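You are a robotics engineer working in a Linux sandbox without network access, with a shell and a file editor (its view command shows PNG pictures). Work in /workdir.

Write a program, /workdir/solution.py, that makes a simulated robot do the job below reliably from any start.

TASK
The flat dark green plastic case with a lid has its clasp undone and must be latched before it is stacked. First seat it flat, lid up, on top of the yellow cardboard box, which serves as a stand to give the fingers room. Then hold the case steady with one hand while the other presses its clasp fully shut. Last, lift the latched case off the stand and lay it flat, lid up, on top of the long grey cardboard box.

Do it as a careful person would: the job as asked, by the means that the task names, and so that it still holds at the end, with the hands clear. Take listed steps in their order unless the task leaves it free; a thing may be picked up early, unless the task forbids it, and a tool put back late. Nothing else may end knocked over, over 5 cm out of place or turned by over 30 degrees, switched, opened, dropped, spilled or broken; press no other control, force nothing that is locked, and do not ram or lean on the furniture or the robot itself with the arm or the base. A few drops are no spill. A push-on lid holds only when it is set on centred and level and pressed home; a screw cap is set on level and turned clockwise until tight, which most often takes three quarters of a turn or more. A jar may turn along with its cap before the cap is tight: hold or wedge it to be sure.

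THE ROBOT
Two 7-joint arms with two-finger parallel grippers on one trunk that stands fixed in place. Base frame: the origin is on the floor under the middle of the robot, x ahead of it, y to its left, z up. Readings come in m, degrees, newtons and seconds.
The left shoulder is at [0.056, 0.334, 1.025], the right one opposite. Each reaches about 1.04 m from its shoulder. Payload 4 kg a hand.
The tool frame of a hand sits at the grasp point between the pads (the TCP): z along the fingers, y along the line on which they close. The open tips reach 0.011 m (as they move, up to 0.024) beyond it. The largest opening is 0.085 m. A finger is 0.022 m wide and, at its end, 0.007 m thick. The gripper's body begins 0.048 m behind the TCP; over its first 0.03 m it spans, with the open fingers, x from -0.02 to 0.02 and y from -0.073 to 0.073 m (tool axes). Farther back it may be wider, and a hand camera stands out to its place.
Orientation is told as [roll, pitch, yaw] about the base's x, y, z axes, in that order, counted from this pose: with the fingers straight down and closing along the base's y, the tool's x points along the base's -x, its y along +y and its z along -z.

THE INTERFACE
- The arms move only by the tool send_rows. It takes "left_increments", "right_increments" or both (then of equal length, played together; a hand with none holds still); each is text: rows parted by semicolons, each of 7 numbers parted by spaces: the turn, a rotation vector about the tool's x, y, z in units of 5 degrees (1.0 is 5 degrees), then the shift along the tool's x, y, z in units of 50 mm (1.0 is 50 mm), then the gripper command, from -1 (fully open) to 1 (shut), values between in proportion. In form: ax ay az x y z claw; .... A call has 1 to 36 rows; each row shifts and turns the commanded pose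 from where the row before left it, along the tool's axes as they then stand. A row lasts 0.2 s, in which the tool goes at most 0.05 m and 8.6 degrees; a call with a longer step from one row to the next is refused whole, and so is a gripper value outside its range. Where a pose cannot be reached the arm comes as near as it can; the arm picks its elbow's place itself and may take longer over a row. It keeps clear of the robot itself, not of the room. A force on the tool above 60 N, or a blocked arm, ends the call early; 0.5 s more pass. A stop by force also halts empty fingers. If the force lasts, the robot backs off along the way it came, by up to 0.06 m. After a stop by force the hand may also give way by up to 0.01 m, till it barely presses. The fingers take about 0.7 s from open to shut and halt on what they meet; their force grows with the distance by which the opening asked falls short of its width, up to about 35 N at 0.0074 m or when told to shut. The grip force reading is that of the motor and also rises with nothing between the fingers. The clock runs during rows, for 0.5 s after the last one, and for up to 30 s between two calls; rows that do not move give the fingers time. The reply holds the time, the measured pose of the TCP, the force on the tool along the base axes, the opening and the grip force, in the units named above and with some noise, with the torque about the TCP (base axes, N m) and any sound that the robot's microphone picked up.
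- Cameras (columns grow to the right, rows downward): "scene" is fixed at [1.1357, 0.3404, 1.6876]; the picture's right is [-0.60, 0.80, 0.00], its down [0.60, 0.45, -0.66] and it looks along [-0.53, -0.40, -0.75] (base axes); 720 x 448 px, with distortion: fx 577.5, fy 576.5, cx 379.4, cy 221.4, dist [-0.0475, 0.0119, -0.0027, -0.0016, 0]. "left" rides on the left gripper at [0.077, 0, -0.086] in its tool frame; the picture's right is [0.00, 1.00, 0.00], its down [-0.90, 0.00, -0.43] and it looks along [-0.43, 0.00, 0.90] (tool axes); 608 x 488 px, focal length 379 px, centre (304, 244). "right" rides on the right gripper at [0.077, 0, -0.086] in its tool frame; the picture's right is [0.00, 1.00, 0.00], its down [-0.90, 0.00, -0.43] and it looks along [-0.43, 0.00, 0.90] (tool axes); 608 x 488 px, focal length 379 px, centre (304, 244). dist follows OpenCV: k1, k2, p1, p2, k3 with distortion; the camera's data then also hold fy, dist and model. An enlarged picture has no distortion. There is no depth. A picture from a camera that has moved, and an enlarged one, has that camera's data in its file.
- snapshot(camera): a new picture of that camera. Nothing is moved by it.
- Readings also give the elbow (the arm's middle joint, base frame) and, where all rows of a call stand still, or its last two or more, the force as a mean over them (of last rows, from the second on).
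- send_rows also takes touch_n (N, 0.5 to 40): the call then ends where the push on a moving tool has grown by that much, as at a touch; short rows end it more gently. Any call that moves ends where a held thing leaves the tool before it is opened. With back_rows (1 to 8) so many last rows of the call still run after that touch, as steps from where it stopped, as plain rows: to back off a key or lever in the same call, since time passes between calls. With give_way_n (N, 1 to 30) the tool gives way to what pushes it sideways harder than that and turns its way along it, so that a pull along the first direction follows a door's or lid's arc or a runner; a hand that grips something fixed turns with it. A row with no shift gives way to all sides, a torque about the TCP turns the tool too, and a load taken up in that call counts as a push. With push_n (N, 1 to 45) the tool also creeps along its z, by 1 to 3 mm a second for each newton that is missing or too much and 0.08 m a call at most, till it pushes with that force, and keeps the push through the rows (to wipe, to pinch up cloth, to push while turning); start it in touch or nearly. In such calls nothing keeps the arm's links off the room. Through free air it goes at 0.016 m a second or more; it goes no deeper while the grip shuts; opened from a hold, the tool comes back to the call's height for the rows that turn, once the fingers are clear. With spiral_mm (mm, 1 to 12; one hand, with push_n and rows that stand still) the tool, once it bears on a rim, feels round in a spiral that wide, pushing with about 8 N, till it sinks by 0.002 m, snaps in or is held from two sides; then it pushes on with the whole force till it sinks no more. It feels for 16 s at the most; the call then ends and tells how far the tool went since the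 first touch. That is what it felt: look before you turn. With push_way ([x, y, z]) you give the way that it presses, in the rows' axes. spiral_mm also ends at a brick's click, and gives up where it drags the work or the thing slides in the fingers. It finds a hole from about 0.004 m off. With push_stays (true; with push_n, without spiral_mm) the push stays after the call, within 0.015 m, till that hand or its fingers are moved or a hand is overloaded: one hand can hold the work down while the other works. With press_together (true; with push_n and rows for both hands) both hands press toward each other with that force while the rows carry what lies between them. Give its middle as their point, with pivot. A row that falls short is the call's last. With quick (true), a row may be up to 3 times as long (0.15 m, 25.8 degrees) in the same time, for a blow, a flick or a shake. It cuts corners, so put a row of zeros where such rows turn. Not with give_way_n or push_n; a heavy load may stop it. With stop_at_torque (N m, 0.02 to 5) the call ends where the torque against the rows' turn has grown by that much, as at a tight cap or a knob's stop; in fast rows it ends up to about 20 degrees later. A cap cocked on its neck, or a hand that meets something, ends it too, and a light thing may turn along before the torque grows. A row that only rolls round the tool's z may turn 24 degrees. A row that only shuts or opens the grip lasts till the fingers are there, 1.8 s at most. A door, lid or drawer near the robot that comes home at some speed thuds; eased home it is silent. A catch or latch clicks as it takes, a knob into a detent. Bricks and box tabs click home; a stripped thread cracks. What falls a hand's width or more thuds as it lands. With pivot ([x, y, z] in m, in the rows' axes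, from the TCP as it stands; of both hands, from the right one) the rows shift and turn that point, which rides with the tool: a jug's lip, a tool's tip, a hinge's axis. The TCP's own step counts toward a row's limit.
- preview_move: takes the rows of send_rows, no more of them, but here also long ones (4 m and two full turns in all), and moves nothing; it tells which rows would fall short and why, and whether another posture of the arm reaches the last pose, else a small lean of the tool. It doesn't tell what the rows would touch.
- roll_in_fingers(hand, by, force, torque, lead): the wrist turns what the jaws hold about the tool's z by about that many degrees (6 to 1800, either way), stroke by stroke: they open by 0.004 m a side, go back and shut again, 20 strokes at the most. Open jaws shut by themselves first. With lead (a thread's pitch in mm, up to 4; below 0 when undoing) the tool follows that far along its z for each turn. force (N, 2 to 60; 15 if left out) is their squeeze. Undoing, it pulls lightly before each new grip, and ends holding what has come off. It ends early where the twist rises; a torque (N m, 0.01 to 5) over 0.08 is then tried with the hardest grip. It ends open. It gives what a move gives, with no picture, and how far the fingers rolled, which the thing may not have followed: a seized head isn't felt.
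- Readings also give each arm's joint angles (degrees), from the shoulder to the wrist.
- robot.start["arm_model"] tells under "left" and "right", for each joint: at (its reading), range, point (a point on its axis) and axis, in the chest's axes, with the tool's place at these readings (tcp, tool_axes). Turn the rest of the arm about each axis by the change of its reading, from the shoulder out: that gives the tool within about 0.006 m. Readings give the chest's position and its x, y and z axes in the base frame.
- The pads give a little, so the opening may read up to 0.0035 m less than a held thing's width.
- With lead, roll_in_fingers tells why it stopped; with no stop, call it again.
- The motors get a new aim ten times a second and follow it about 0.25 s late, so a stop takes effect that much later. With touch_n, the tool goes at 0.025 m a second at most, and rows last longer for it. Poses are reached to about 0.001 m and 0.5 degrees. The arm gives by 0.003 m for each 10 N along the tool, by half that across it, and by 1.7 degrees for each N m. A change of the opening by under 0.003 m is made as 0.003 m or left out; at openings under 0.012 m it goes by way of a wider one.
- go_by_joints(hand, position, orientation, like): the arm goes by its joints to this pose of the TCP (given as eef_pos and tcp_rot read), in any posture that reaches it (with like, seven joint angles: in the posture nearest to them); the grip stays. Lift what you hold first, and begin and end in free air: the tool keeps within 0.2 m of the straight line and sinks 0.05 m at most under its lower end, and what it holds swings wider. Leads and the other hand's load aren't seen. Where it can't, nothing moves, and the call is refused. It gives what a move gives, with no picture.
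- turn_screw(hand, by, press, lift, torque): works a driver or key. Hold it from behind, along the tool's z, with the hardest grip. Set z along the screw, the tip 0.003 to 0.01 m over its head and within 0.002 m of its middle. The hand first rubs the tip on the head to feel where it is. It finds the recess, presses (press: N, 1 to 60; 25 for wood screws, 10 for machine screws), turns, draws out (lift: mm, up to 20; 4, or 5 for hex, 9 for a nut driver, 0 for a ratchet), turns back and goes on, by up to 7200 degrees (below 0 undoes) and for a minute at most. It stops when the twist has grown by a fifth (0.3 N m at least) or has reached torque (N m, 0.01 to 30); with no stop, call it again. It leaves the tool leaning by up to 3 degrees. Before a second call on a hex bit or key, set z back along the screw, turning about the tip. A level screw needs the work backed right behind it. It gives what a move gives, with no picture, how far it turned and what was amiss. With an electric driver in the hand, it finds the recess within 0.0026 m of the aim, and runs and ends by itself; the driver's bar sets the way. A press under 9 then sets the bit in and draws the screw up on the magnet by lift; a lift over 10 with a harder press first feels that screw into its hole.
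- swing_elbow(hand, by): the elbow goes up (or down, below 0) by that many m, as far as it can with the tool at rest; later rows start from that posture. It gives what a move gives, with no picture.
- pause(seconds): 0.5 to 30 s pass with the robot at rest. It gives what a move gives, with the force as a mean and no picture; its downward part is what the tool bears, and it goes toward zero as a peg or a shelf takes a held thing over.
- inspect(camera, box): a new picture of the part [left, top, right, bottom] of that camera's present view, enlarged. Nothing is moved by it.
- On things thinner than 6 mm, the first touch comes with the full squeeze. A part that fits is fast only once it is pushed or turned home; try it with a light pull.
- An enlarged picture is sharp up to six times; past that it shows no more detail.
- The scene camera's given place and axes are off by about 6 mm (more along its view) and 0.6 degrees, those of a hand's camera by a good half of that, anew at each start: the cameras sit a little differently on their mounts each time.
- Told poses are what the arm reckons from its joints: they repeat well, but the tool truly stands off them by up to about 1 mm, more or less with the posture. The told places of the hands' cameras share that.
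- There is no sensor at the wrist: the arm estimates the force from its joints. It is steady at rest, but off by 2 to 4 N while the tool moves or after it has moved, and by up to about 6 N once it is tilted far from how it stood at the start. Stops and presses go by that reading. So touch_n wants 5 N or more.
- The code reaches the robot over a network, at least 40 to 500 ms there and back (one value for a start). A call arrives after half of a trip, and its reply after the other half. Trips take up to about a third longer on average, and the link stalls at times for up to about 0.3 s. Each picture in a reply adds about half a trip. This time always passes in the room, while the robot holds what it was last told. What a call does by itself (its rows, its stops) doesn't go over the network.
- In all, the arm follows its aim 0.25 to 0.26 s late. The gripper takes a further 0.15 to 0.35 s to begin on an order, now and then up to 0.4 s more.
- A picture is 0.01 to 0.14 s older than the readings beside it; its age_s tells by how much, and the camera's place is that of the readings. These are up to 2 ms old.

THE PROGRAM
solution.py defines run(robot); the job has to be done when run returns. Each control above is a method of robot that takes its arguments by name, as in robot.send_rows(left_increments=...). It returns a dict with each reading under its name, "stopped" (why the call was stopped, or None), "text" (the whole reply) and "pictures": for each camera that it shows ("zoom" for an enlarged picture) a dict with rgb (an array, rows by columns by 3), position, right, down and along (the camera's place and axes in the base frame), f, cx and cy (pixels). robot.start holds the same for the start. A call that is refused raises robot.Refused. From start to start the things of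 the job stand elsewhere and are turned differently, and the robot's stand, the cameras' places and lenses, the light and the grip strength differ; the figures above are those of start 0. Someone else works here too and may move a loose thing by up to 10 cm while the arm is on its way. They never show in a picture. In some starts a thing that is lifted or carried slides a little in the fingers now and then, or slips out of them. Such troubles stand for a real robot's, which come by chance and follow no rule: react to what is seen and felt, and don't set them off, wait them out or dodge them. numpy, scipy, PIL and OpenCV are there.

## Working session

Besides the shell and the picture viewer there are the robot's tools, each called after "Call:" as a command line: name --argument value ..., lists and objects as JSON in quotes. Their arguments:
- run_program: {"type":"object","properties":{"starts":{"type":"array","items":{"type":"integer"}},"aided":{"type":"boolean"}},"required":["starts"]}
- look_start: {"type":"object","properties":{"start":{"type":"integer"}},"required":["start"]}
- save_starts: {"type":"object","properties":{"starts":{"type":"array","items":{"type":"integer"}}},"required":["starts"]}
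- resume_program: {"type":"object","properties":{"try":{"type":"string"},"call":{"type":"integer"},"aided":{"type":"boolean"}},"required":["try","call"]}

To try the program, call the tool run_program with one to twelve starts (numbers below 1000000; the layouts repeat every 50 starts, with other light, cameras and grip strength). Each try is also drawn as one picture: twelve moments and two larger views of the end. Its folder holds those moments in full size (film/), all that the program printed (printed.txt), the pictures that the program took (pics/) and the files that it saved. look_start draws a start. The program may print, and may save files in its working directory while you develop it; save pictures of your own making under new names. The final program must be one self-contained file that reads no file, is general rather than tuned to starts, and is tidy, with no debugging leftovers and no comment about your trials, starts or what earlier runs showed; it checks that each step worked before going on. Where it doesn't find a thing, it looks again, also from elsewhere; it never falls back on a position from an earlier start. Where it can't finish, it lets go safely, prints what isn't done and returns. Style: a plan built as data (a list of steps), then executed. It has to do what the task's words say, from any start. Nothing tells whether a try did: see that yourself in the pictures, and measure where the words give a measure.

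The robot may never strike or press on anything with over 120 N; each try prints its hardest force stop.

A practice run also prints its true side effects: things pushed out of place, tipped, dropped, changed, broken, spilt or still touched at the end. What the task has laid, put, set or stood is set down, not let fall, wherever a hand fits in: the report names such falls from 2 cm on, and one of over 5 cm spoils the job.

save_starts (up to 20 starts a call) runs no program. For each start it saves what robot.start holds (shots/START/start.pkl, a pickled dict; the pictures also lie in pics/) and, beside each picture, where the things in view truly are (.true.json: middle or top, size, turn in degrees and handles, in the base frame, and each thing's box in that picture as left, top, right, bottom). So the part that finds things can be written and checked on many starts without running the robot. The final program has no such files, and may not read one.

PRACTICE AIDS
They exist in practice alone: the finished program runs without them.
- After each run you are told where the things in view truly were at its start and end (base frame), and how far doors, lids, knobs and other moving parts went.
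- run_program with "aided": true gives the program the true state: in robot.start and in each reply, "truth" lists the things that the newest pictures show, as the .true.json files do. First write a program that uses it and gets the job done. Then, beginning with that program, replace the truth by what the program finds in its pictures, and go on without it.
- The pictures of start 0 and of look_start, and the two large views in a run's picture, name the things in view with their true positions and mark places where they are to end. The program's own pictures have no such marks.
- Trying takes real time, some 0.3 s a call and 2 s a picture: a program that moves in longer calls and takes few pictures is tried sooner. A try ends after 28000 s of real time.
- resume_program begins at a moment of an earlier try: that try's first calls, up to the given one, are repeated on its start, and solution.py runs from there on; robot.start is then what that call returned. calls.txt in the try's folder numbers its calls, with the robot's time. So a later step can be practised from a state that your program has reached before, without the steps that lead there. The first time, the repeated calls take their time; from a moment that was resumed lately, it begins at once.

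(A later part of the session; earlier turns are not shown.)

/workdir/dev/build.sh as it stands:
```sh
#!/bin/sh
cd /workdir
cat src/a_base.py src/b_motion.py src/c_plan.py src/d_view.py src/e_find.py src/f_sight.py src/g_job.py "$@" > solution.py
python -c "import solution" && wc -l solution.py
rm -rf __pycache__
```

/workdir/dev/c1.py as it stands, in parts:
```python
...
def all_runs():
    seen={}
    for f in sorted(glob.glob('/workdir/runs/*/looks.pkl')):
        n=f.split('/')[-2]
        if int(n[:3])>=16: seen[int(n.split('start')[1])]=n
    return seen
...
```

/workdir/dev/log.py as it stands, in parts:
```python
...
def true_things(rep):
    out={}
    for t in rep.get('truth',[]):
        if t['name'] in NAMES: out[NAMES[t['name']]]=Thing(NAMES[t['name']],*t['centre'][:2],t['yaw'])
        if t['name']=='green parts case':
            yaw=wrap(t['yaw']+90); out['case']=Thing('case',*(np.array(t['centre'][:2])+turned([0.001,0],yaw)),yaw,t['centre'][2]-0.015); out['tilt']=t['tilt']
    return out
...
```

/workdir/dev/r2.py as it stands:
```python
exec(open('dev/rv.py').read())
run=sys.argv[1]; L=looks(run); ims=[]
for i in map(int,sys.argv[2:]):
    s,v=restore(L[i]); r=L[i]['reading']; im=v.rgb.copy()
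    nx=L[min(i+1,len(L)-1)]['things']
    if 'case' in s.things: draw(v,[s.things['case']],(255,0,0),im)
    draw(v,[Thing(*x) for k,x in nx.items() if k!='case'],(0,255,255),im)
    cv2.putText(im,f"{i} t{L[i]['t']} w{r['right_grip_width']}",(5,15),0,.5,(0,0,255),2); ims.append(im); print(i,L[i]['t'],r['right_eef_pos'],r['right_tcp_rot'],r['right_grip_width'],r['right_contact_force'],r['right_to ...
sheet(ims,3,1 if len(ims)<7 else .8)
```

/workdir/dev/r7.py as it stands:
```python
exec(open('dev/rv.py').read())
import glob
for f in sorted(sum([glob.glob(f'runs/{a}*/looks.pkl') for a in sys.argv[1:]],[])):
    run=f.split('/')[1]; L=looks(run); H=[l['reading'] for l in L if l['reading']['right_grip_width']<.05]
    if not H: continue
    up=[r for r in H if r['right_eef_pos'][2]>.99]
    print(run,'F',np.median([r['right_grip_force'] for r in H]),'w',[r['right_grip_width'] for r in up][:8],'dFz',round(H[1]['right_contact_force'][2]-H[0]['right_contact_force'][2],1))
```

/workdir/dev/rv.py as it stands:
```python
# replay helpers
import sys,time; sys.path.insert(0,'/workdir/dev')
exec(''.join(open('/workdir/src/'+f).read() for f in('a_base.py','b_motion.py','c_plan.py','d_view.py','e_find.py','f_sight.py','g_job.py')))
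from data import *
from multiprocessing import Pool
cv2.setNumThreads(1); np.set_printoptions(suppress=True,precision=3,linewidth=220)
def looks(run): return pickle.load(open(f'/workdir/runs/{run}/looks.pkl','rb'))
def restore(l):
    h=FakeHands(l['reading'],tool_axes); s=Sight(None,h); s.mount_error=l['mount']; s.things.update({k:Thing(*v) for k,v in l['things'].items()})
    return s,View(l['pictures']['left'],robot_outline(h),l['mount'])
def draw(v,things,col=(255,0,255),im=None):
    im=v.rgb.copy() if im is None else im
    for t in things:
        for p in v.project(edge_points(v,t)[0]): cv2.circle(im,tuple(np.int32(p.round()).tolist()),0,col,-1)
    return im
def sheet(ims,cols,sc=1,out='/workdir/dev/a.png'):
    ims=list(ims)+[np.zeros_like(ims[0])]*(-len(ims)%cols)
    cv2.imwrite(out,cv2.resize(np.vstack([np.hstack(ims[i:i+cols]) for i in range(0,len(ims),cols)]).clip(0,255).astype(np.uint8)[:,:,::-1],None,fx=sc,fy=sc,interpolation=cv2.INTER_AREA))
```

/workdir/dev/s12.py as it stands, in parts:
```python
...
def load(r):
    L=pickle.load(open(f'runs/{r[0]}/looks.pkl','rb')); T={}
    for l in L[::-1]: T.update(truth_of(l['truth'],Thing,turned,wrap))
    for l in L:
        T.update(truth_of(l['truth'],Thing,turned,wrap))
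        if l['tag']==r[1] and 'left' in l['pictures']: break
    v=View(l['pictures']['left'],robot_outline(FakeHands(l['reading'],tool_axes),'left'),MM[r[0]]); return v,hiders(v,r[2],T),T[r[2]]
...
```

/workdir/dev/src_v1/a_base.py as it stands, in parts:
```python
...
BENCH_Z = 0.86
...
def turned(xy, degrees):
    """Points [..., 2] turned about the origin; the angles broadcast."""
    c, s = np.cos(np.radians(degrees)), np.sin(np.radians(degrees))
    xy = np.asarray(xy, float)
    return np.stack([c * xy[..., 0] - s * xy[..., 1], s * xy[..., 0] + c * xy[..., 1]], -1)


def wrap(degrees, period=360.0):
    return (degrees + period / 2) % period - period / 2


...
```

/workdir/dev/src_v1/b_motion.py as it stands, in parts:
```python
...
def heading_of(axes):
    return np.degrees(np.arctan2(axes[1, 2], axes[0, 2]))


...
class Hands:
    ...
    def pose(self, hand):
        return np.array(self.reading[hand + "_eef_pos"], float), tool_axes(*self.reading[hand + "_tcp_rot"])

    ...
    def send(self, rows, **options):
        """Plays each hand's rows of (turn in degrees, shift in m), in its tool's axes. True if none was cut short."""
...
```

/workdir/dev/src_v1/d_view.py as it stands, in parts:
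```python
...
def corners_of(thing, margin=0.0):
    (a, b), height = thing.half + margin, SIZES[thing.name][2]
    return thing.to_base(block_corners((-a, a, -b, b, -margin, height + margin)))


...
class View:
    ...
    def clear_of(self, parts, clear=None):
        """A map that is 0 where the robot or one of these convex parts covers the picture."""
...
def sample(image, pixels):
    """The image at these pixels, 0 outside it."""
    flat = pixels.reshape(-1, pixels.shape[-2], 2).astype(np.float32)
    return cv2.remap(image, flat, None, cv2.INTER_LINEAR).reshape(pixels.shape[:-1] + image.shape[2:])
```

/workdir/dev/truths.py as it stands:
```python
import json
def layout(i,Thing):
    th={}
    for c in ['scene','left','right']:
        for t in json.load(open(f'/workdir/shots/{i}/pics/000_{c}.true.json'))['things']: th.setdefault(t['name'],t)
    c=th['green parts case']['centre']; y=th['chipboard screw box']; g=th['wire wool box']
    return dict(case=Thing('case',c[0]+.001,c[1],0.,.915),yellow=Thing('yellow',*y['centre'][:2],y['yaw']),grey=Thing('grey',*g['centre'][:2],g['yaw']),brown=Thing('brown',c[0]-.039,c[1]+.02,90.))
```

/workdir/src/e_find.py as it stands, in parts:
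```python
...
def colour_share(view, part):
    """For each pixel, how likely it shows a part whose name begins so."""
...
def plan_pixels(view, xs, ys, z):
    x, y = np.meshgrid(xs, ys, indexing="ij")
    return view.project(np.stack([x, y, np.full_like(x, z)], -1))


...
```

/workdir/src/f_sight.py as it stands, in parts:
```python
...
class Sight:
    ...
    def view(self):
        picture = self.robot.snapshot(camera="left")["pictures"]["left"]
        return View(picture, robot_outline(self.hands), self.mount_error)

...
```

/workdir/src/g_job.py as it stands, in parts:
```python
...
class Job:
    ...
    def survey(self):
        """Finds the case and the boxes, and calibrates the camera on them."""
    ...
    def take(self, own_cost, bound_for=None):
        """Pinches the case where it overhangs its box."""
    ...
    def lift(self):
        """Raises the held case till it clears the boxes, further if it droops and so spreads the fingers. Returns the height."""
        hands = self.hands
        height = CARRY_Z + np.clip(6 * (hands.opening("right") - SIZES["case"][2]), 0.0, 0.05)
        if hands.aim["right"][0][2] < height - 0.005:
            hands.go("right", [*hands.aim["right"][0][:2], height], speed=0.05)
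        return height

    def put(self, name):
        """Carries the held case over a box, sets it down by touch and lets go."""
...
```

Call:
run_program --starts '[7305,9920,674,432116,77720,650523]'

```text
start 7305: the program ran to its end; ended at 144 s after 62 calls; force stops 0; side effects: none; picture: runs/028_start7305/film.png
truly, at the start (base frame, m): green parts case middle [0.719, 0.265, 0.93], turned -90.0 degrees; chipboard screw box middle [0.709, -0.058, 0.89], turned 4.0 degrees; green case clasp middle [0.655, 0.265, 0.949], turned to 70.0 degrees (shut 0.0, open 80.0); wire wool box middle [0.7, -0.212, 0.891], turned 0.0 degrees; green case lid middle [0.72, 0.265, 0.95], turned to -0.0 degrees (shut 0.0, open 170.0); coach bolt box middle [0.68, 0.285, 0.887], turned -90.0 degrees
truly, at the end (base frame, m): green parts case middle [0.708, 0.126, 0.875], turned -151.0 degrees; chipboard screw box middle [0.709, -0.058, 0.89], turned 4.0 degrees; green case clasp middle [0.676, 0.181, 0.894], turned to 69.8 degrees (shut 0.0, open 80.0); wire wool box middle [0.7, -0.212, 0.891], turned 0.0 degrees; coach bolt box middle [0.68, 0.285, 0.887], turned -90.0 degrees; wire brush middle [0.856, 0.37, 0.88], turned -88.0 degrees; green case lid middle [0.708, 0.125, 0.895], turned to -0.0 degrees (shut 0.0, open 170.0); cross screwdriver middle [0.875, -0.28, 0.875], turned 98.0 degrees
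truly, parts that move: green case clasp turns from 0 (shut) to 80 (open) degrees: 70 at the start, 69.8 to 70 on the way, 69.8 at the end; green case lid turns from 0 (shut) to 170 (open) degrees: -0 at the start, -0 to -0 on the way, -0 at the end; bracket bolt turns from 0 (shut) to 200 (open) degrees: 0 at the start, 0 to 0 on the way, 0 at the end; left workbench drawer slides from 0 (shut) to 544 (open) mm: 0 at the start, 0 to 0 on the way, 0 at the end; started nail slides from 0 (shut) to 24 (open) mm: 0 at the start, 0 to 0 on the way, 0 at the end; ultrasonic bath power button slides from 0 (shut) to 2 (open) mm: -0 at the start, -0 to -0 on the way, -0 at the end; ultrasonic bath timer knob turns from 0 (shut) to 270 (open) degrees: 0 at the start, 0 to 0 on the way, 0 at the end; started screw turns from 0 (shut) to 1656 (open) degrees: 0 at the start, 0 to 0 on the way, 0 at the end
STOP 85.2 stopped in row 13 (right hand): the held thing left the tool; the commanded pose is now the measured
85.2 heard: thud
Trying to seat the case on the yellow box: the right hand stopped 69 mm short (stopped in row 13 (right hand): the held thing left the tool; the commanded pose is now the measured one).
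lost 103.7 11 case 0.915
seen moved 103.7 11 case [0.72  0.265] 1 -> [0.709 0.126] -60
Trying to seat the case on the yellow box: the case does not lie on a box, so no finger fits under it.
Trying to seat the case on the yellow box: the case does not lie on a box, so no finger fits under it.
Trying to seat the case on the yellow box: the case does not lie on a box, so no finger fits under it.
Not done: seat the case on the yellow box; latch the clasp; lay the case on the grey box.
mount n15 [1.1 0.7 0.4]; g[-28 -75  45] c1.9; rest1.5
14 views cpu 19 {}

start 9920: the program ran to its end; ended at 207 s after 117 calls; force stops 0; side effects: none; picture: runs/028_start9920/film.png
truly, at the start (base frame, m): green parts case middle [0.669, 0.265, 0.93], turned -90.0 degrees; chipboard screw box middle [0.608, 0.016, 0.89], turned -90.0 degrees; green case clasp middle [0.605, 0.265, 0.949], turned to 70.0 degrees (shut 0.0, open 80.0); wire wool box middle [0.598, -0.292, 0.891], turned -177.0 degrees; green case lid middle [0.67, 0.265, 0.95], turned to -0.0 degrees (shut 0.0, open 170.0); coach bolt box middle [0.63, 0.285, 0.887], turned -90.0 degrees; big nut middle [0.6, 0.58, 0.864], turned -50.0 degrees; wire brush middle [0.806, 0.37, 0.88], turned -88.0 degrees; long bolt middle [0.642, 0.631, 0.865], turned 20.0 degrees; big nut middle [0.71, 0.585, 0.864], turned -90.0 degrees; big nut middle [0.692, 0.605, 0.864], turned -70.0 degrees
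truly, at the end (base frame, m): green parts case middle [0.596, -0.298, 0.937], turned -79.0 degrees; chipboard screw box middle [0.608, 0.016, 0.89], turned -90.0 degrees; green case clasp middle [0.542, -0.309, 0.947], turned to -0.0 degrees (shut 0.0, open 80.0); wire wool box middle [0.598, -0.292, 0.891], turned -177.0 degrees; green case lid middle [0.597, -0.298, 0.957], turned to -0.0 degrees (shut 0.0, open 170.0); spent battery tub middle [0.71, -0.64, 0.895], turned -90.0 degrees; cross screwdriver middle [0.825, -0.28, 0.875], turned 98.0 degrees; sanding block middle [0.865, -0.475, 0.875], turned -114.0 degrees
truly, parts that move: green case clasp turns from 0 (shut) to 80 (open) degrees: 70 at the start, -0 to 70 on the way, -0 at the end; green case lid turns from 0 (shut) to 170 (open) degrees: -0 at the start, -0 to -0 on the way, -0 at the end; bracket bolt turns from 0 (shut) to 200 (open) degrees: 0 at the start, 0 to 0 on the way, 0 at the end; started nail slides from 0 (shut) to 24 (open) mm: 0 at the start, 0 to 0 on the way, 0 at the end; left workbench drawer slides from 0 (shut) to 544 (open) mm: 0 at the start, 0 to 0 on the way, 0 at the end; started screw turns from 0 (shut) to 1656 (open) degrees: 0 at the start, 0 to 0 on the way, 0 at the end; right workbench drawer slides from 0 (shut) to 544 (open) mm: 0 at the start, 0 to 0 on the way, 0 at the end
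Done: the latched case lies on the grey box.
mount n14 [-0.1  1.4  1.7]; g[-32 -72  22] c1.2; rest3.1; g[ 16 -72  68] c2.6; g[-32 -66  68] c0.0; rest1.1; g[ 32 -66  82] c0.3; press yaw -83 True; tab False; g[-36 -66  45] c0.3; rest0.0
41 views cpu 31 {}

start 674: the program ran to its end; ended at 208 s after 96 calls; force stops 0; side effects: none; picture: runs/028_start674/film.png
truly, at the start (base frame, m): green parts case middle [0.719, 0.215, 0.93], turned -90.0 degrees; chipboard screw box middle [0.75, -0.1, 0.89], turned 175.0 degrees; green case clasp middle [0.655, 0.215, 0.949], turned to 70.0 degrees (shut 0.0, open 80.0); wire wool box middle [0.662, -0.304, 0.891], turned 6.0 degrees; green case lid middle [0.72, 0.215, 0.95], turned to -0.0 degrees (shut 0.0, open 170.0); coach bolt box middle [0.68, 0.235, 0.887], turned -90.0 degrees
truly, at the end (base frame, m): green parts case middle [0.667, -0.31, 0.937], turned -89.0 degrees; chipboard screw box middle [0.75, -0.1, 0.89], turned 175.0 degrees; green case clasp middle [0.612, -0.311, 0.947], turned to -0.0 degrees (shut 0.0, open 80.0); wire wool box middle [0.662, -0.304, 0.891], turned 6.0 degrees; green case lid middle [0.668, -0.31, 0.957], turned to -0.0 degrees (shut 0.0, open 170.0); spent battery tub middle [0.76, -0.69, 0.895], turned -90.0 degrees; cross screwdriver middle [0.875, -0.33, 0.875], turned 98.0 degrees; sanding block middle [0.915, -0.525, 0.875], turned -114.0 degrees
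truly, parts that move: green case clasp turns from 0 (shut) to 80 (open) degrees: 70 at the start, -0 to 70 on the way, -0 at the end; green case lid turns from 0 (shut) to 170 (open) degrees: -0 at the start, -0 to -0 on the way, -0 at the end; bracket bolt turns from 0 (shut) to 200 (open) degrees: 0 at the start, 0 to 0 on the way, 0 at the end; started nail slides from 0 (shut) to 24 (open) mm: 0 at the start, 0 to 0 on the way, 0 at the end; left workbench drawer slides from 0 (shut) to 544 (open) mm: 0 at the start, 0 to 0 on the way, 0 at the end; ultrasonic bath power button slides from 0 (shut) to 2 (open) mm: -0 at the start, -0 to -0 on the way, -0 at the end; ultrasonic bath timer knob turns from 0 (shut) to 270 (open) degrees: 0 at the start, 0 to 0 on the way, 0 at the end; started screw turns from 0 (shut) to 1656 (open) degrees: 0 at the start, 0 to 0 on the way, 0 at the end
Done: the latched case lies on the grey box.
mount n14 [ 3.1 -0.1 -4. ]; g[-32 -72  38] c2.1; rest1.9; rest1.9; g[ 32 -66  75] c0.9; g[ 32 -66  75] c0.9; press yaw -81 True; tab False; g[-28 -72  52] c0.3; rest0.0
33 views cpu 24 {}

start 432116: the program ran to its end; ended at 182 s after 95 calls; force stops 0; side effects: none; picture: runs/028_start432116/film.png
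truly, at the start (base frame, m): green parts case middle [0.669, 0.215, 0.93], turned -90.0 degrees; chipboard screw box middle [0.629, -0.119, 0.89], turned -17.0 degrees; green case clasp middle [0.605, 0.215, 0.949], turned to 70.0 degrees (shut 0.0, open 80.0); wire wool box middle [0.641, -0.345, 0.891], turned 172.0 degrees; green case lid middle [0.67, 0.215, 0.95], turned to -0.0 degrees (shut 0.0, open 170.0); coach bolt box middle [0.63, 0.235, 0.887], turned -90.0 degrees
truly, at the end (base frame, m): green parts case middle [0.639, -0.345, 0.937], turned -86.0 degrees; chipboard screw box middle [0.629, -0.119, 0.89], turned -17.0 degrees; green case clasp middle [0.584, -0.349, 0.947], turned to -0.0 degrees (shut 0.0, open 80.0); wire wool box middle [0.641, -0.345, 0.891], turned 172.0 degrees; green case lid middle [0.641, -0.345, 0.957], turned to -0.0 degrees (shut 0.0, open 170.0); spent battery tub middle [0.71, -0.69, 0.895], turned -90.0 degrees; cross screwdriver middle [0.825, -0.33, 0.875], turned 98.0 degrees; sanding block middle [0.865, -0.525, 0.875], turned -114.0 degrees; hammer middle [0.848, -0.04, 0.876], turned -93.0 degrees; paint brush middle [0.89, -0.7, 0.868], turned 13.0 degrees
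truly, parts that move: green case clasp turns from 0 (shut) to 80 (open) degrees: 70 at the start, -0 to 70 on the way, -0 at the end; green case lid turns from 0 (shut) to 170 (open) degrees: -0 at the start, -0 to -0 on the way, -0 at the end; bracket bolt turns from 0 (shut) to 200 (open) degrees: 0 at the start, 0 to 0 on the way, 0 at the end; started nail slides from 0 (shut) to 24 (open) mm: 0 at the start, 0 to 0 on the way, 0 at the end; started screw turns from 0 (shut) to 1656 (open) degrees: 0 at the start, 0 to 0 on the way, 0 at the end; ultrasonic bath power button slides from 0 (shut) to 2 (open) mm: -0 at the start, -0 to -0 on the way, -0 at the end; ultrasonic bath timer knob turns from 0 (shut) to 270 (open) degrees: 0 at the start, 0 to 0 on the way, 0 at the end; right workbench drawer slides from 0 (shut) to 544 (open) mm: 0 at the start, 0 to 0 on the way, 0 at the end
Done: the latched case lies on the grey box.
mount n13 [-2.7 -0.5 -9.4]; g[-32 -72  22] c1.0; rest1.2; g[ 32 -69 120] c0.5; g[ 32 -69 120] c0.5; press yaw -64 True; tab False; g[-36 -66  45] c0.2; rest0.0; rest0.0
33 views cpu 27 {}

start 77720: the program ran to its end; ended at 200 s after 118 calls; force stops 0; side effects: none; picture: runs/028_start77720/film.png
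truly, at the start (base frame, m): green parts case middle [0.669, 0.265, 0.93], turned -90.0 degrees; chipboard screw box middle [0.608, 0.016, 0.89], turned -90.0 degrees; green case clasp middle [0.605, 0.265, 0.949], turned to 70.0 degrees (shut 0.0, open 80.0); wire wool box middle [0.598, -0.292, 0.891], turned -177.0 degrees; green case lid middle [0.67, 0.265, 0.95], turned to -0.0 degrees (shut 0.0, open 170.0); coach bolt box middle [0.63, 0.285, 0.887], turned -90.0 degrees; big nut middle [0.6, 0.58, 0.864], turned -50.0 degrees; long bolt middle [0.642, 0.631, 0.865], turned 20.0 degrees
truly, at the end (base frame, m): green parts case middle [0.595, -0.3, 0.937], turned -87.0 degrees; chipboard screw box middle [0.608, 0.016, 0.89], turned -90.0 degrees; green case clasp middle [0.54, -0.303, 0.947], turned to -0.0 degrees (shut 0.0, open 80.0); wire wool box middle [0.598, -0.292, 0.891], turned -177.0 degrees; green case lid middle [0.596, -0.3, 0.957], turned to -0.0 degrees (shut 0.0, open 170.0); spent battery tub middle [0.71, -0.64, 0.895], turned -90.0 degrees; cross screwdriver middle [0.825, -0.28, 0.875], turned 98.0 degrees; sanding block middle [0.865, -0.475, 0.875], turned -114.0 degrees
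truly, parts that move: green case clasp turns from 0 (shut) to 80 (open) degrees: 70 at the start, -0 to 70 on the way, -0 at the end; green case lid turns from 0 (shut) to 170 (open) degrees: -0 at the start, -0 to -0 on the way, -0 at the end; bracket bolt turns from 0 (shut) to 200 (open) degrees: 0 at the start, 0 to 0 on the way, 0 at the end; started nail slides from 0 (shut) to 24 (open) mm: 0 at the start, 0 to 0 on the way, 0 at the end; started screw turns from 0 (shut) to 1656 (open) degrees: 0 at the start, 0 to 0 on the way, 0 at the end; ultrasonic bath power button slides from 0 (shut) to 2 (open) mm: -0 at the start, -0 to -0 on the way, -0 at the end; ultrasonic bath timer knob turns from 0 (shut) to 270 (open) degrees: 0 at the start, 0 to 0 on the way, 0 at the end; right workbench drawer slides from 0 (shut) to 544 (open) mm: 0 at the start, 0 to 0 on the way, 0 at the end
Done: the latched case lies on the grey box.
mount n14 [ 2.2 -0.8 -5.2]; g[-32 -72  22] c0.9; rest3.3; g[ 32 -75  60] c2.6; g[-32 -69  60] c0.2; rest0.9; g[ 36 -66  90] c0.2; press yaw -90 True; tab False; g[-32 -69  52] c0.2; rest0.1
41 views cpu 32 {}

start 650523: the program ran to its end; ended at 203 s after 95 calls; force stops 0; side effects: none; picture: runs/028_start650523/film.png
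truly, at the start (base frame, m): green parts case middle [0.769, 0.215, 0.93], turned -90.0 degrees; chipboard screw box middle [0.734, -0.121, 0.89], turned 17.0 degrees; green case clasp middle [0.705, 0.215, 0.949], turned to 70.0 degrees (shut 0.0, open 80.0); wire wool box middle [0.753, -0.276, 0.891], turned 177.0 degrees; coach bolt box middle [0.73, 0.235, 0.887], turned -90.0 degrees; green case lid middle [0.77, 0.215, 0.95], turned to -0.0 degrees (shut 0.0, open 170.0)
truly, at the end (base frame, m): green parts case middle [0.751, -0.282, 0.937], turned -88.0 degrees; chipboard screw box middle [0.734, -0.121, 0.89], turned 17.0 degrees; green case clasp middle [0.697, -0.285, 0.947], turned to -0.0 degrees (shut 0.0, open 80.0); wire wool box middle [0.753, -0.276, 0.891], turned 177.0 degrees; green case lid middle [0.753, -0.282, 0.957], turned to -0.0 degrees (shut 0.0, open 170.0); cross screwdriver middle [0.925, -0.33, 0.875], turned 98.0 degrees; spent battery tub middle [0.81, -0.69, 0.895], turned -90.0 degrees; sanding block middle [0.965, -0.525, 0.875], turned -114.0 degrees; hammer middle [0.948, -0.04, 0.876], turned -93.0 degrees; steel parts dish middle [1.05, -0.3, 0.881], turned -90.0 degrees
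truly, parts that move: green case clasp turns from 0 (shut) to 80 (open) degrees: 70 at the start, -0 to 70 on the way, -0 at the end; green case lid turns from 0 (shut) to 170 (open) degrees: -0 at the start, -0 to -0 on the way, -0 at the end; bracket bolt turns from 0 (shut) to 200 (open) degrees: 0 at the start, 0 to 0 on the way, 0 at the end; started nail slides from 0 (shut) to 24 (open) mm: 0 at the start, 0 to 0 on the way, 0 at the end; left workbench drawer slides from 0 (shut) to 544 (open) mm: 0 at the start, 0 to 0 on the way, 0 at the end; started screw turns from 0 (shut) to 1656 (open) degrees: 0 at the start, 0 to 0 on the way, 0 at the end; right workbench drawer slides from 0 (shut) to 544 (open) mm: 0 at the start, 0 to 0 on the way, 0 at the end
Done: the latched case lies on the grey box.
mount n14 [ 1.2  2.8 -5.6]; g[-32 -72  30] c1.3; rest1.2; g[ 32 -66 112] c0.2; g[ 32 -66 112] c0.2; press yaw -70 True; tab False; g[-36 -66  52] c0.2; rest0.1
32 views cpu 23 {}
```

```bash
cd /workdir && ls -d runs/02[5-9]*; awk '/^view 8/,/^view 12/' runs/028_start7305/log.txt | cut -c1-260 | sed 's/\[[-0-9., ]*\] L.*\] / /'; python dev/r7.py 2>&1 | tail -20; python dev/r2.py 028_start7305 7 8 9 10 11 12
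```

```text
runs/025_start105
runs/025_start118
runs/025_start2016
runs/026_start12029
runs/026_start1265
runs/026_start340017
runs/026_start55523
runs/026_start674
runs/026_start7305
runs/026_start88811
runs/026_start9920
runs/028_start432116
runs/028_start650523
runs/028_start674
runs/028_start7305
runs/028_start77720
runs/028_start9920
view 8 73.3
   case seen (array([0.7211, 0.2645]), np.float64(0.6), np.float64(0.915))  0.1s
R 76.4 [0.6932, 0.1897, 1.0041] [90.2, -0.1, -45.0] 0.04 [-0.8, -2.2, -1.1] [-0.46, 0.22, 0.09]  None
view 9 76.4
   case seen (array([0.7198, 0.265 ]), np.float64(0.6), np.float64(0.984))  0.1s
   yellow seen (array([ 0.7091, -0.0578]), np.float64(4.5), 0.86)  0.0s
   grey seen (array([ 0.7009, -0.212 ]), np.float64(0.6), 0.86)  0.0s
   tub seen (array([ 0.7668, -0.643 ]), np.float64(-84.0), 0.86)  0.0s
   brown seen (array([0.6808, 0.2849]), np.float64(-89.6), 0.86)  0.0s
R 80.2 [0.6931, 0.1896, 1.0043] [90.2, -0.1, -45.0] 0.04 [-0.4, -2.3, -1.3] [-0.42, 0.22, 0.16]  None
view 10 80.2
   yellow seen (array([ 0.7097, -0.0578]), np.float64(4.5), 0.86)  0.2s
   yellow seen (array([ 0.7094, -0.0578]), np.float64(4.3), 0.86)  0.0s
   grey seen (array([ 0.7009, -0.2123]), np.float64(0.8), 0.86)  0.0s
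   tub seen (array([ 0.7646, -0.6436]), np.float64(-88.8), 0.86)  0.0s
   brown hidden (array([0.6808, 0.2849]), np.float64(-89.6), 0.86)  0.0s
choose_rest rest1.5
R 85.2 [0.6193, 0.0222, 1.004] [89.9, 0.2, -106.7] 0.0 [-0.6, -2.9, -1.4] [-0.18, -0.26, 0.15]  stopped in row 13 (right hand): the held thing left the tool; the commanded
R 86.2 [0.6192, 0.0221, 1.0042] [90.0, 0.2, -106.8] 0.0 [-1.1, -2.7, -1.1] [-0.18, -0.24, 0.13]  None
R 88.9 [0.6192, 0.0222, 1.0042] [90.0, 0.2, -106.8] 0.0 [-1.1, -2.1, -0.9] [-0.18, -0.22, 0.04]  None
R 90.9 [0.6192, 0.0221, 1.004] [90.0, 0.2, -106.8] 0.064 [-0.8, -2.4, -1.1] [-0.17, -0.23, 0.09]  None
R 93.4 [0.5376, 0.0468, 1.0038] [89.9, 0.2, -106.7] 0.064 [-1.4, -2.8, -1.1] [-0.15, -0.34, 0.17]  None
R 94.7 [0.538, 0.0465, 1.0499] [89.8, 0.2, -106.8] 0.064 [0.5, -3.2, -2.9] [-0.33, -0.48, 0.24]  None
R 96.8 [0.5378, 0.0468, 1.1486] [90.0, 0.2, -106.8] 0.064 [-0.7, -2.0, -2.0] [-0.24, -0.27, 0.15]  None
R 102.5 [0.6994, -0.3003, 1.2599] [90.0, -0.1, -85.0] 0.064 [0.5, -3.1, -0.3] [-0.2, -0.09, 0.24]  None
R 103.7 [0.6997, -0.3002, 1.2597] [90.0, -0.1, -85.0] 0.064 [0.8, -3.8, -0.7] [-0.21, -0.14, 0.35]  None
view 11 103.7
   case lost (array([0.7198, 0.265 ]), np.float64(0.6), np.float64(0.984))  0.5s
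   case seen (array([0.7089, 0.1255]), np.float64(-60.4), 0.86)  0.1s
   yellow seen (array([ 0.7091, -0.0583]), np.float64(4.5), 0.86)  0.0s
   grey seen (array([ 0.7006, -0.2123]), np.float64(0.6), 0.86)  0.0s
   tub seen (array([ 0.7618, -0.6421]), np.float64(-92.8), 0.86)  0.0s
   brown seen (array([0.6805, 0.2852]), np.float64(-89.6), 0.86)  0.0s
R 106.0 [0.6997, -0.3, 1.2598] [90.0, -0.1, -85.0] 0.064 [0.7, -3.8, -0.7] [-0.21, -0.14, 0.36]  None
R 107.4 [0.6997, -0.3001, 1.2598] [90.0, -0.1, -85.0] 0.064 [1.1, -3.8, -1.0] [-0.24, -0.17, 0.35]  None
R 108.7 [0.6997, -0.3, 1.2598] [90.0, -0.1, -85.0] 0.064 [0.6, -3.7, -0.8] [-0.21, -0.17, 0.35]  None
R 111.2 [0.6151, -0.3072, 1.2597] [90.1, -0.1, -85.0] 0.064 [-0.4, -2.8, -1.7] [-0.13, -0.24, 0.15]  None
R 112.2 [0.6155, -0.307, 1.2594] [90.0, -0.1, -85.0] 0.064 [-0.6, -2.9, -1.9] [-0.12, -0.26, 0.17]  None
R 113.8 [0.616, -0.3068, 1.1496] [90.1, -0.1, -85.0] 0.064 [-1.5, -3.3, -0.9] [-0.23, -0.12, 0.36]  None
R 116.3 [0.7001, -0.2994, 1.2596] [90.0, -0.1, -85.0] 0.064 [1.8, -3.4, -3.6] [-0.07, -0.54, 0.28]  None
view 12 116.3
7 63.6 [0.6341, 0.1309, 0.9394] [90.0, 0.2, -45.0] 0.0644 [-1.1, -2.1, 0.3] [-0.21, -0.01, 0.12]
8 73.3 [0.6934, 0.1895, 0.9346] [90.3, -0.2, -45.0] 0.04 [-0.9, -2.4, 0.6] [-0.35, 0.09, 0.19]
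9 76.4 [0.6932, 0.1897, 1.0041] [90.2, -0.1, -45.0] 0.04 [-0.8, -2.2, -1.1] [-0.46, 0.22, 0.09]
10 80.2 [0.6931, 0.1896, 1.0043] [90.2, -0.1, -45.0] 0.04 [-0.4, -2.3, -1.3] [-0.42, 0.22, 0.16]
11 103.7 [0.6997, -0.3002, 1.2597] [90.0, -0.1, -85.0] 0.064 [0.8, -3.8, -0.7] [-0.21, -0.14, 0.35]
12 116.3 [0.7001, -0.2994, 1.2596] [90.0, -0.1, -85.0] 0.064 [1.8, -3.4, -3.6] [-0.07, -0.54, 0.28]
```

View /workdir/runs/028_start7305/film.png

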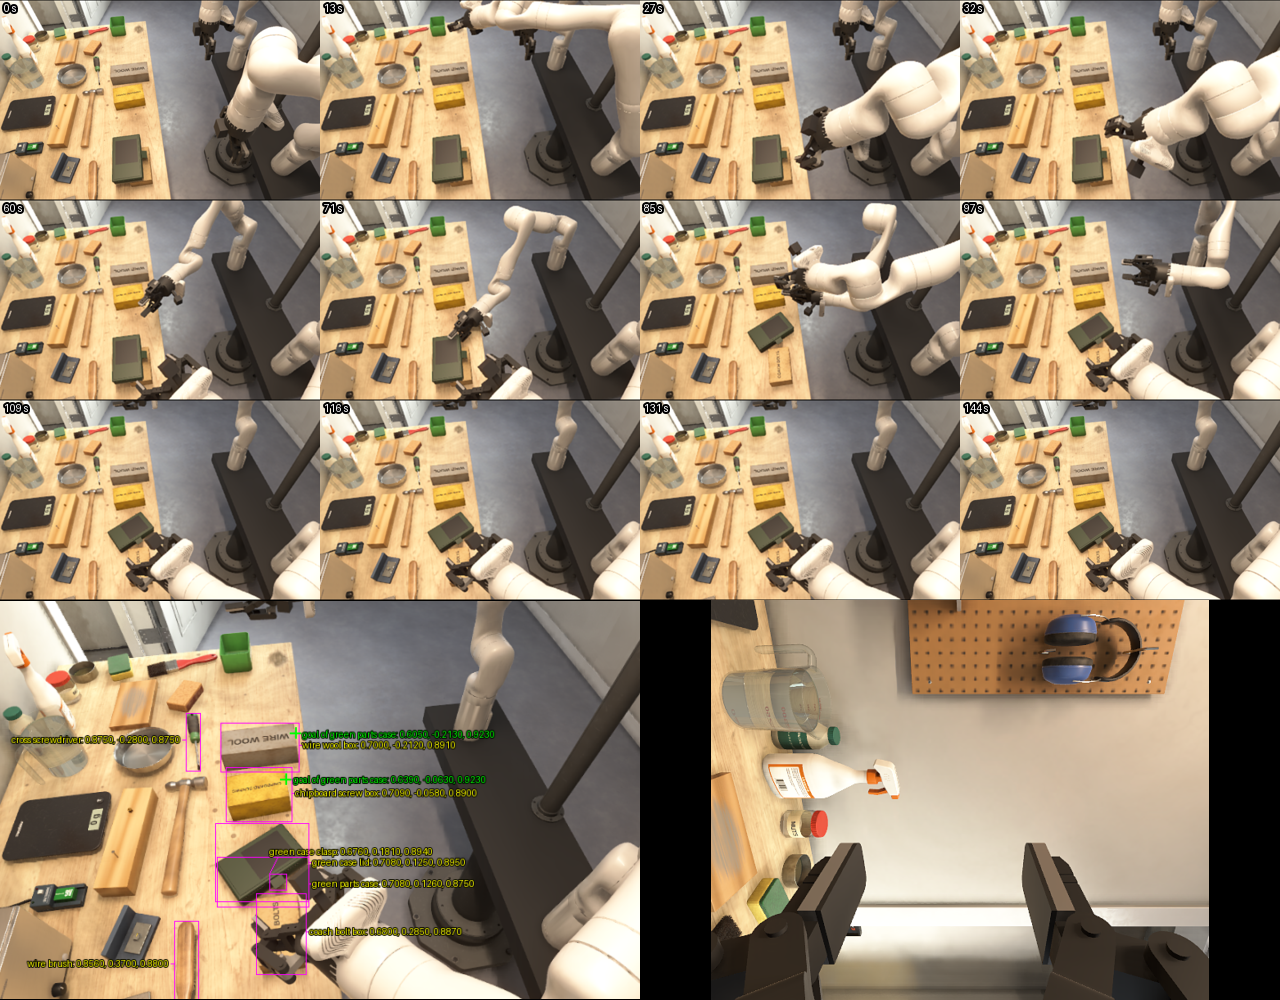

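View /workdir/dev/a.png

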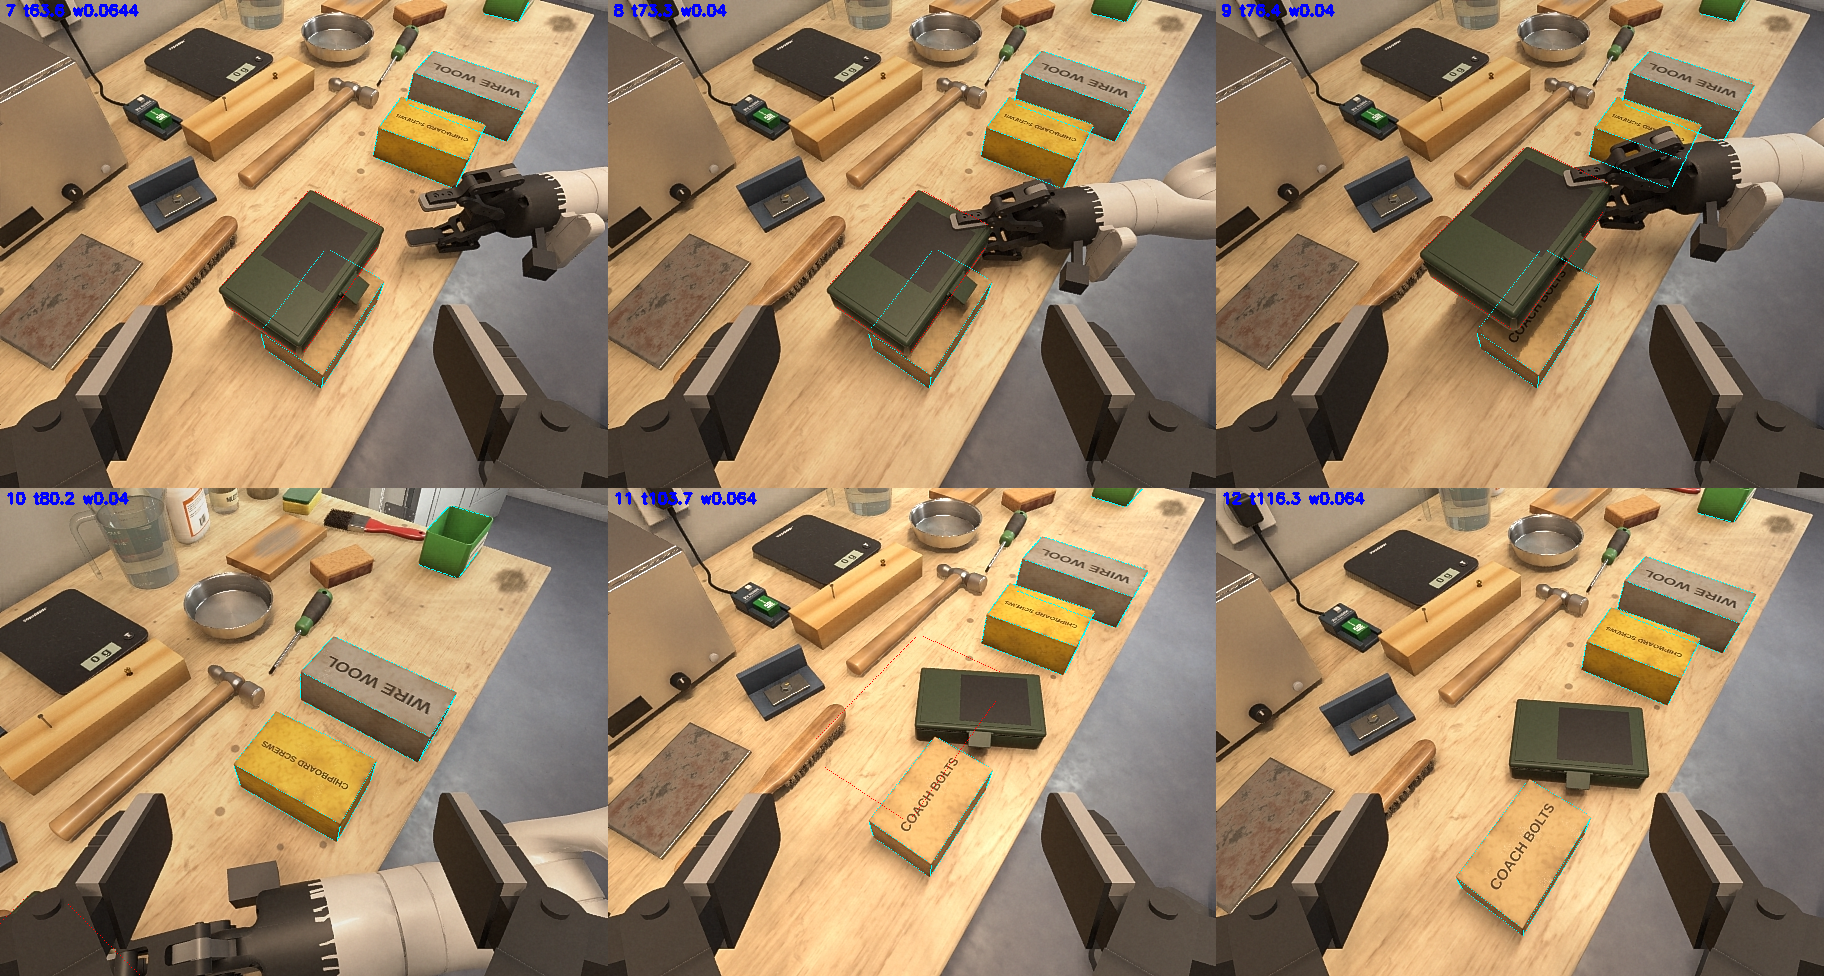

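```bash
cd /workdir && cat dev/r7.py; cat dev/exp_droop.py; python - <<'E'
import pickle,glob
for f in sorted(glob.glob('runs/02[68]_*/looks.pkl')):
    L=pickle.load(open(f,'rb')); print(f.split('/')[1],[(l['reading']['right_grip_force'],l['reading']['right_grip_width']) for l in L if l['reading']['right_grip_width']<.05][:5])
E
cat runs/028_start7305/calls.txt | sed -n 25,40p | cut -c1-200
```

```text
exec(open('dev/rv.py').read())
import glob
for f in sorted(sum([glob.glob(f'runs/{a}*/looks.pkl') for a in sys.argv[1:]],[])):
    run=f.split('/')[1]; L=looks(run); H=[l['reading'] for l in L if l['reading']['right_grip_width']<.05]
    if not H: continue
    up=[r for r in H if r['right_eef_pos'][2]>.99]
    print(run,'F',np.median([r['right_grip_force'] for r in H]),'w',[r['right_grip_width'] for r in up][:8],'dFz',round(H[1]['right_contact_force'][2]-H[0]['right_contact_force'][2],1))

def tell(job,tag):
    r=job.hands.reading; T=true_things(r)
    if 'case' not in T: T=true_things(job.hands.robot.snapshot(camera='left'))
    c=T['case']; p,a=job.hands.pose('right')
    print(tag,r['time_s'],'z%.3f'%p[2],'w',r['right_grip_width'],'F',r['right_grip_force'],'tilt',T['tilt'],'sag%.1f'%((p[2]-.02-c.foot)*1e3),'g',(turned(p[:2]-c.xy,-c.yaw)*1e3).round(1),round(wrap(heading_of(a)-c.yaw),1))
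def run(robot):
    job=Job(robot); job.survey(); h=job.hands
    job.take(carry_cost,'yellow'); tell(job,'shut')
    p=h.aim['right'][0]
    for dz in (.01,.025,.045,.07):
        h.go('right',p+dz*UP,speed=.05); robot.snapshot(camera='left'); tell(job,'up')
    for i in range(3):
        h.note(robot.pause(seconds=2)); robot.snapshot(camera='left'); tell(job,'wait')
    job.put('yellow')
026_start12029 [(28.3, 0.0399), (27.8, 0.0399), (28.1, 0.0399), (27.6, 0.0399), (27.9, 0.0399)]
026_start1265 [(39.1, 0.0401), (39.0, 0.0401), (39.8, 0.0401), (39.1, 0.0401), (38.8, 0.0401)]
026_start340017 [(39.2, 0.04), (39.5, 0.04), (39.2, 0.04), (39.0, 0.04), (38.9, 0.04)]
026_start55523 [(36.1, 0.0399), (36.0, 0.0399), (35.9, 0.0399), (36.2, 0.0399), (35.9, 0.0399)]
026_start674 [(41.5, 0.0399), (41.7, 0.0399), (41.1, 0.0399), (41.2, 0.0399), (41.5, 0.0399)]
026_start7305 [(23.8, 0.04), (23.6, 0.04), (23.3, 0.04), (23.4, 0.04), (24.1, 0.04)]
026_start88811 [(22.8, 0.0399), (23.4, 0.0399), (22.8, 0.0399), (22.1, 0.0403), (22.3, 0.0399)]
026_start9920 [(41.8, 0.04), (41.2, 0.04), (41.5, 0.04), (41.4, 0.04), (41.5, 0.04)]
028_start432116 [(26.9, 0.04), (26.5, 0.04), (26.7, 0.04), (26.7, 0.04), (27.1, 0.04)]
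028_start650523 [(37.6, 0.0401), (37.3, 0.0401), (37.8, 0.0401), (37.7, 0.0405), (37.5, 0.0401)]
028_start674 [(41.5, 0.0399), (41.6, 0.0399), (41.9, 0.0399), (41.4, 0.0399), (41.7, 0.0399)]
028_start7305 [(24.2, 0.04), (23.9, 0.04), (24.6, 0.04)]
028_start77720 [(35.0, 0.04), (35.1, 0.04), (35.4, 0.04), (34.9, 0.04), (34.6, 0.04)]
028_start9920 [(41.5, 0.04), (41.1, 0.04), (41.3, 0.04), (41.8, 0.04), (42.0, 0.04)]
25 73.7 s snapshot
26 76.4 s send_rows
27 76.8 s snapshot
28 80.2 s send_rows
29 80.6 s snapshot
30 85.2 s send_rows
31 86.2 s send_rows
32 88.9 s go_by_joints
33 90.9 s send_rows
34 93.4 s send_rows
35 94.7 s send_rows
36 96.8 s send_rows
37 102.5 s go_by_joints
38 103.7 s send_rows
39 104.1 s snapshot
40 106.0 s send_rows
```

```bash
cd /workdir && cat > dev/exp_stress.py <<'E'

def tell(job,tag):
    T=true_things(job.hands.robot.snapshot(camera='left')); r=job.hands.reading
    c=T['case']; p,a=job.hands.pose('right')
    print(tag,r['time_s'],'w',r['right_grip_width'],'F',r['right_grip_force'],'tilt',T['tilt'],'g',(turned(p[:2]-c.xy,-c.yaw)*1e3).round(1),round(wrap(heading_of(a)-c.yaw),1))
def run(robot):
    job=Job(robot); job.survey(); h=job.hands
    job.take(carry_cost,'yellow'); tell(job,'shut'); job.lift(); tell(job,'up')
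    z=np.zeros(3)
    for name,turn,shift in (('swing',[0,8,0],[0,0,0]),('side',[0,0,0],[.045,0,0]),('bob',[0,0,0],[0,-.045,0]),('hardswing',[0,20,0],[0,0,0]),('hardbob',[0,0,0],[0,-.09,0])):
        t,s=np.array(turn,float),np.array(shift,float)
        if s[1] and h.aim['right'][1][2,1]*s[1]<0: s=-s
        h.send({'right':[(t,s),(-t,-s)]*3},**({'quick':True} if 'hard' in name else {})); tell(job,name)
    job.put('yellow')
E
dev/build.sh dev/log.py dev/exp_stress.py
cat > dev/c7.py <<'E'
exec(open('dev/rv.py').read())
from truths import layout
from c1 import all_runs
def bench_edge(view,y):
    xs=np.arange(0.45,0.75,0.001); pixels=plan_pixels(view,xs,y+np.arange(-0.35,0.15,0.005),BENCH_Z)
    wood=((2*colour_share(view,'bench')-1)*view.clear); w=sample(wood,pixels).sum(1)
    return xs[np.argmin(np.cumsum(w))]
out=[]
for st,run in list(all_runs().items()):
    L=looks(run); T=layout(st%50,Thing); row=[]
    for i in (5,10,len(L)-1):
        s,v=restore(L[i]); v.clear=v.clear_of([corners_of(t,.003) for t in s.things.values()])
        row.append(bench_edge(v,s.things['case'].y if i!=10 else s.things['yellow'].y)-(T['case'].x-.72))
    out.append(row)
out=np.array(out); print(np.sort(out,0).T)
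E
python dev/c7.py
```

```text
1265 solution.pyTraceback (most recent call last):
  File "/workdir/dev/c7.py", line 13, in <module>
    row.append(bench_edge(v,s.things['case'].y if i!=10 else s.things['yellow'].y)-(T['case'].x-.72))
                            ~~~~~~~~^^^^^^^^
KeyError: 'case'
```

Call:
run_program --starts '[88811]' --aided true

```text
start 88811: the program ran to its end; ended at 108 s after 50 calls; force stops 0; side effects: none; picture: runs/029_start88811/film.png
truly, at the start (base frame, m): green parts case middle [0.719, 0.215, 0.93], turned -90.0 degrees; chipboard screw box middle [0.708, -0.083, 0.89], turned -88.0 degrees; green case clasp middle [0.655, 0.215, 0.949], turned to 70.0 degrees (shut 0.0, open 80.0); wire wool box middle [0.673, -0.347, 0.891], turned 118.0 degrees; coach bolt box middle [0.68, 0.235, 0.887], turned -90.0 degrees; green case lid middle [0.72, 0.215, 0.95], turned to -0.0 degrees (shut 0.0, open 170.0)
truly, at the end (base frame, m): green parts case middle [0.699, -0.077, 0.935], turned -173.0 degrees; chipboard screw box middle [0.708, -0.083, 0.89], turned -88.0 degrees; green case clasp middle [0.692, -0.014, 0.954], turned to 70.0 degrees (shut 0.0, open 80.0); wire wool box middle [0.673, -0.347, 0.891], turned 118.0 degrees; green case lid middle [0.699, -0.078, 0.955], turned to -0.0 degrees (shut 0.0, open 170.0); coach bolt box middle [0.68, 0.235, 0.887], turned -90.0 degrees; hammer middle [0.898, -0.04, 0.876], turned -93.0 degrees
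truly, parts that move: green case clasp turns from 0 (shut) to 80 (open) degrees: 70 at the start, 70 to 70 on the way, 70 at the end; green case lid turns from 0 (shut) to 170 (open) degrees: -0 at the start, -0 to -0 on the way, -0 at the end; bracket bolt turns from 0 (shut) to 200 (open) degrees: 0 at the start, 0 to 0 on the way, 0 at the end; started nail slides from 0 (shut) to 24 (open) mm: 0 at the start, 0 to 0 on the way, 0 at the end; started screw turns from 0 (shut) to 1656 (open) degrees: 0 at the start, 0 to 0 on the way, 0 at the end; left workbench drawer slides from 0 (shut) to 544 (open) mm: 0 at the start, 0 to 0 on the way, 0 at the end; ultrasonic bath power button slides from 0 (shut) to 2 (open) mm: -0 at the start, -0 to -0 on the way, -0 at the end; right workbench drawer slides from 0 (shut) to 544 (open) mm: 0 at the start, 0 to 0 on the way, 0 at the end
shut 65.9 w 0.0399 F 22.5 tilt 0 g [-28.3 -76. ] 45.1
up 69.3 w 0.0399 F 22.4 tilt 0 g [-28.4 -75.8] 45.0
swing 72.1 w 0.0399 F 22.5 tilt 0 g [-27.  -76.7] 45.2
side 74.6 w 0.0399 F 22.5 tilt 1 g [-30.4 -72.3] 45.4
bob 77.0 w 0.0399 F 22.8 tilt 1 g [-27.7 -76.3] 45.1
hardswing 81.9 w 0.0403 F 22.9 tilt 2 g [-28.5 -76.3] 44.0
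hardbob 84.4 w 0.0403 F 22.9 tilt 2 g [-29.1 -77. ] 43.9
```

```bash
cd /workdir && sed -i 's/^    L=looks(run); T=layout(st%50,Thing); row=\[\]/    if st==7305: continue\n    L=looks(run); T=layout(st%50,Thing); row=[]/' dev/c7.py && python dev/c7.py; python - <<'E'
import json
print(json.load(open('shots/5/pics/000_scene.true.json')).keys())
for s in (5,0,9,12):
  for c in ('scene','left','right'):
    for t in json.load(open(f'shots/{s}/pics/000_{c}.true.json'))['things']:
        if 'bench' in t['name']: print(s,t)
E
```

```text
[[0.579 0.58  0.58  0.58  0.58  0.58  0.58  0.58  0.58  0.581 0.581 0.581 0.581 0.581 0.581 0.581 0.581 0.581 0.581 0.581 0.581 0.581 0.581 0.581 0.581 0.581 0.582 0.582 0.582 0.582 0.582 0.582 0.582 0.582 0.582 0.582
  0.582 0.582 0.582 0.583 0.583 0.583 0.583 0.583 0.584]
 [0.577 0.578 0.578 0.579 0.58  0.58  0.58  0.58  0.58  0.58  0.58  0.58  0.58  0.581 0.581 0.581 0.581 0.581 0.581 0.581 0.581 0.581 0.581 0.582 0.582 0.582 0.582 0.582 0.582 0.582 0.582 0.582 0.582 0.582 0.583 0.583
  0.583 0.583 0.583 0.583 0.583 0.584 0.585 0.585 0.699]
 [0.576 0.576 0.577 0.578 0.579 0.579 0.579 0.579 0.579 0.58  0.58  0.58  0.58  0.58  0.58  0.581 0.581 0.581 0.581 0.581 0.581 0.581 0.581 0.581 0.581 0.581 0.581 0.581 0.582 0.582 0.582 0.582 0.582 0.583 0.583 0.583
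  0.583 0.583 0.584 0.584 0.584 0.584 0.585 0.585 0.699]]
dict_keys(['time_s', 'things'])
```

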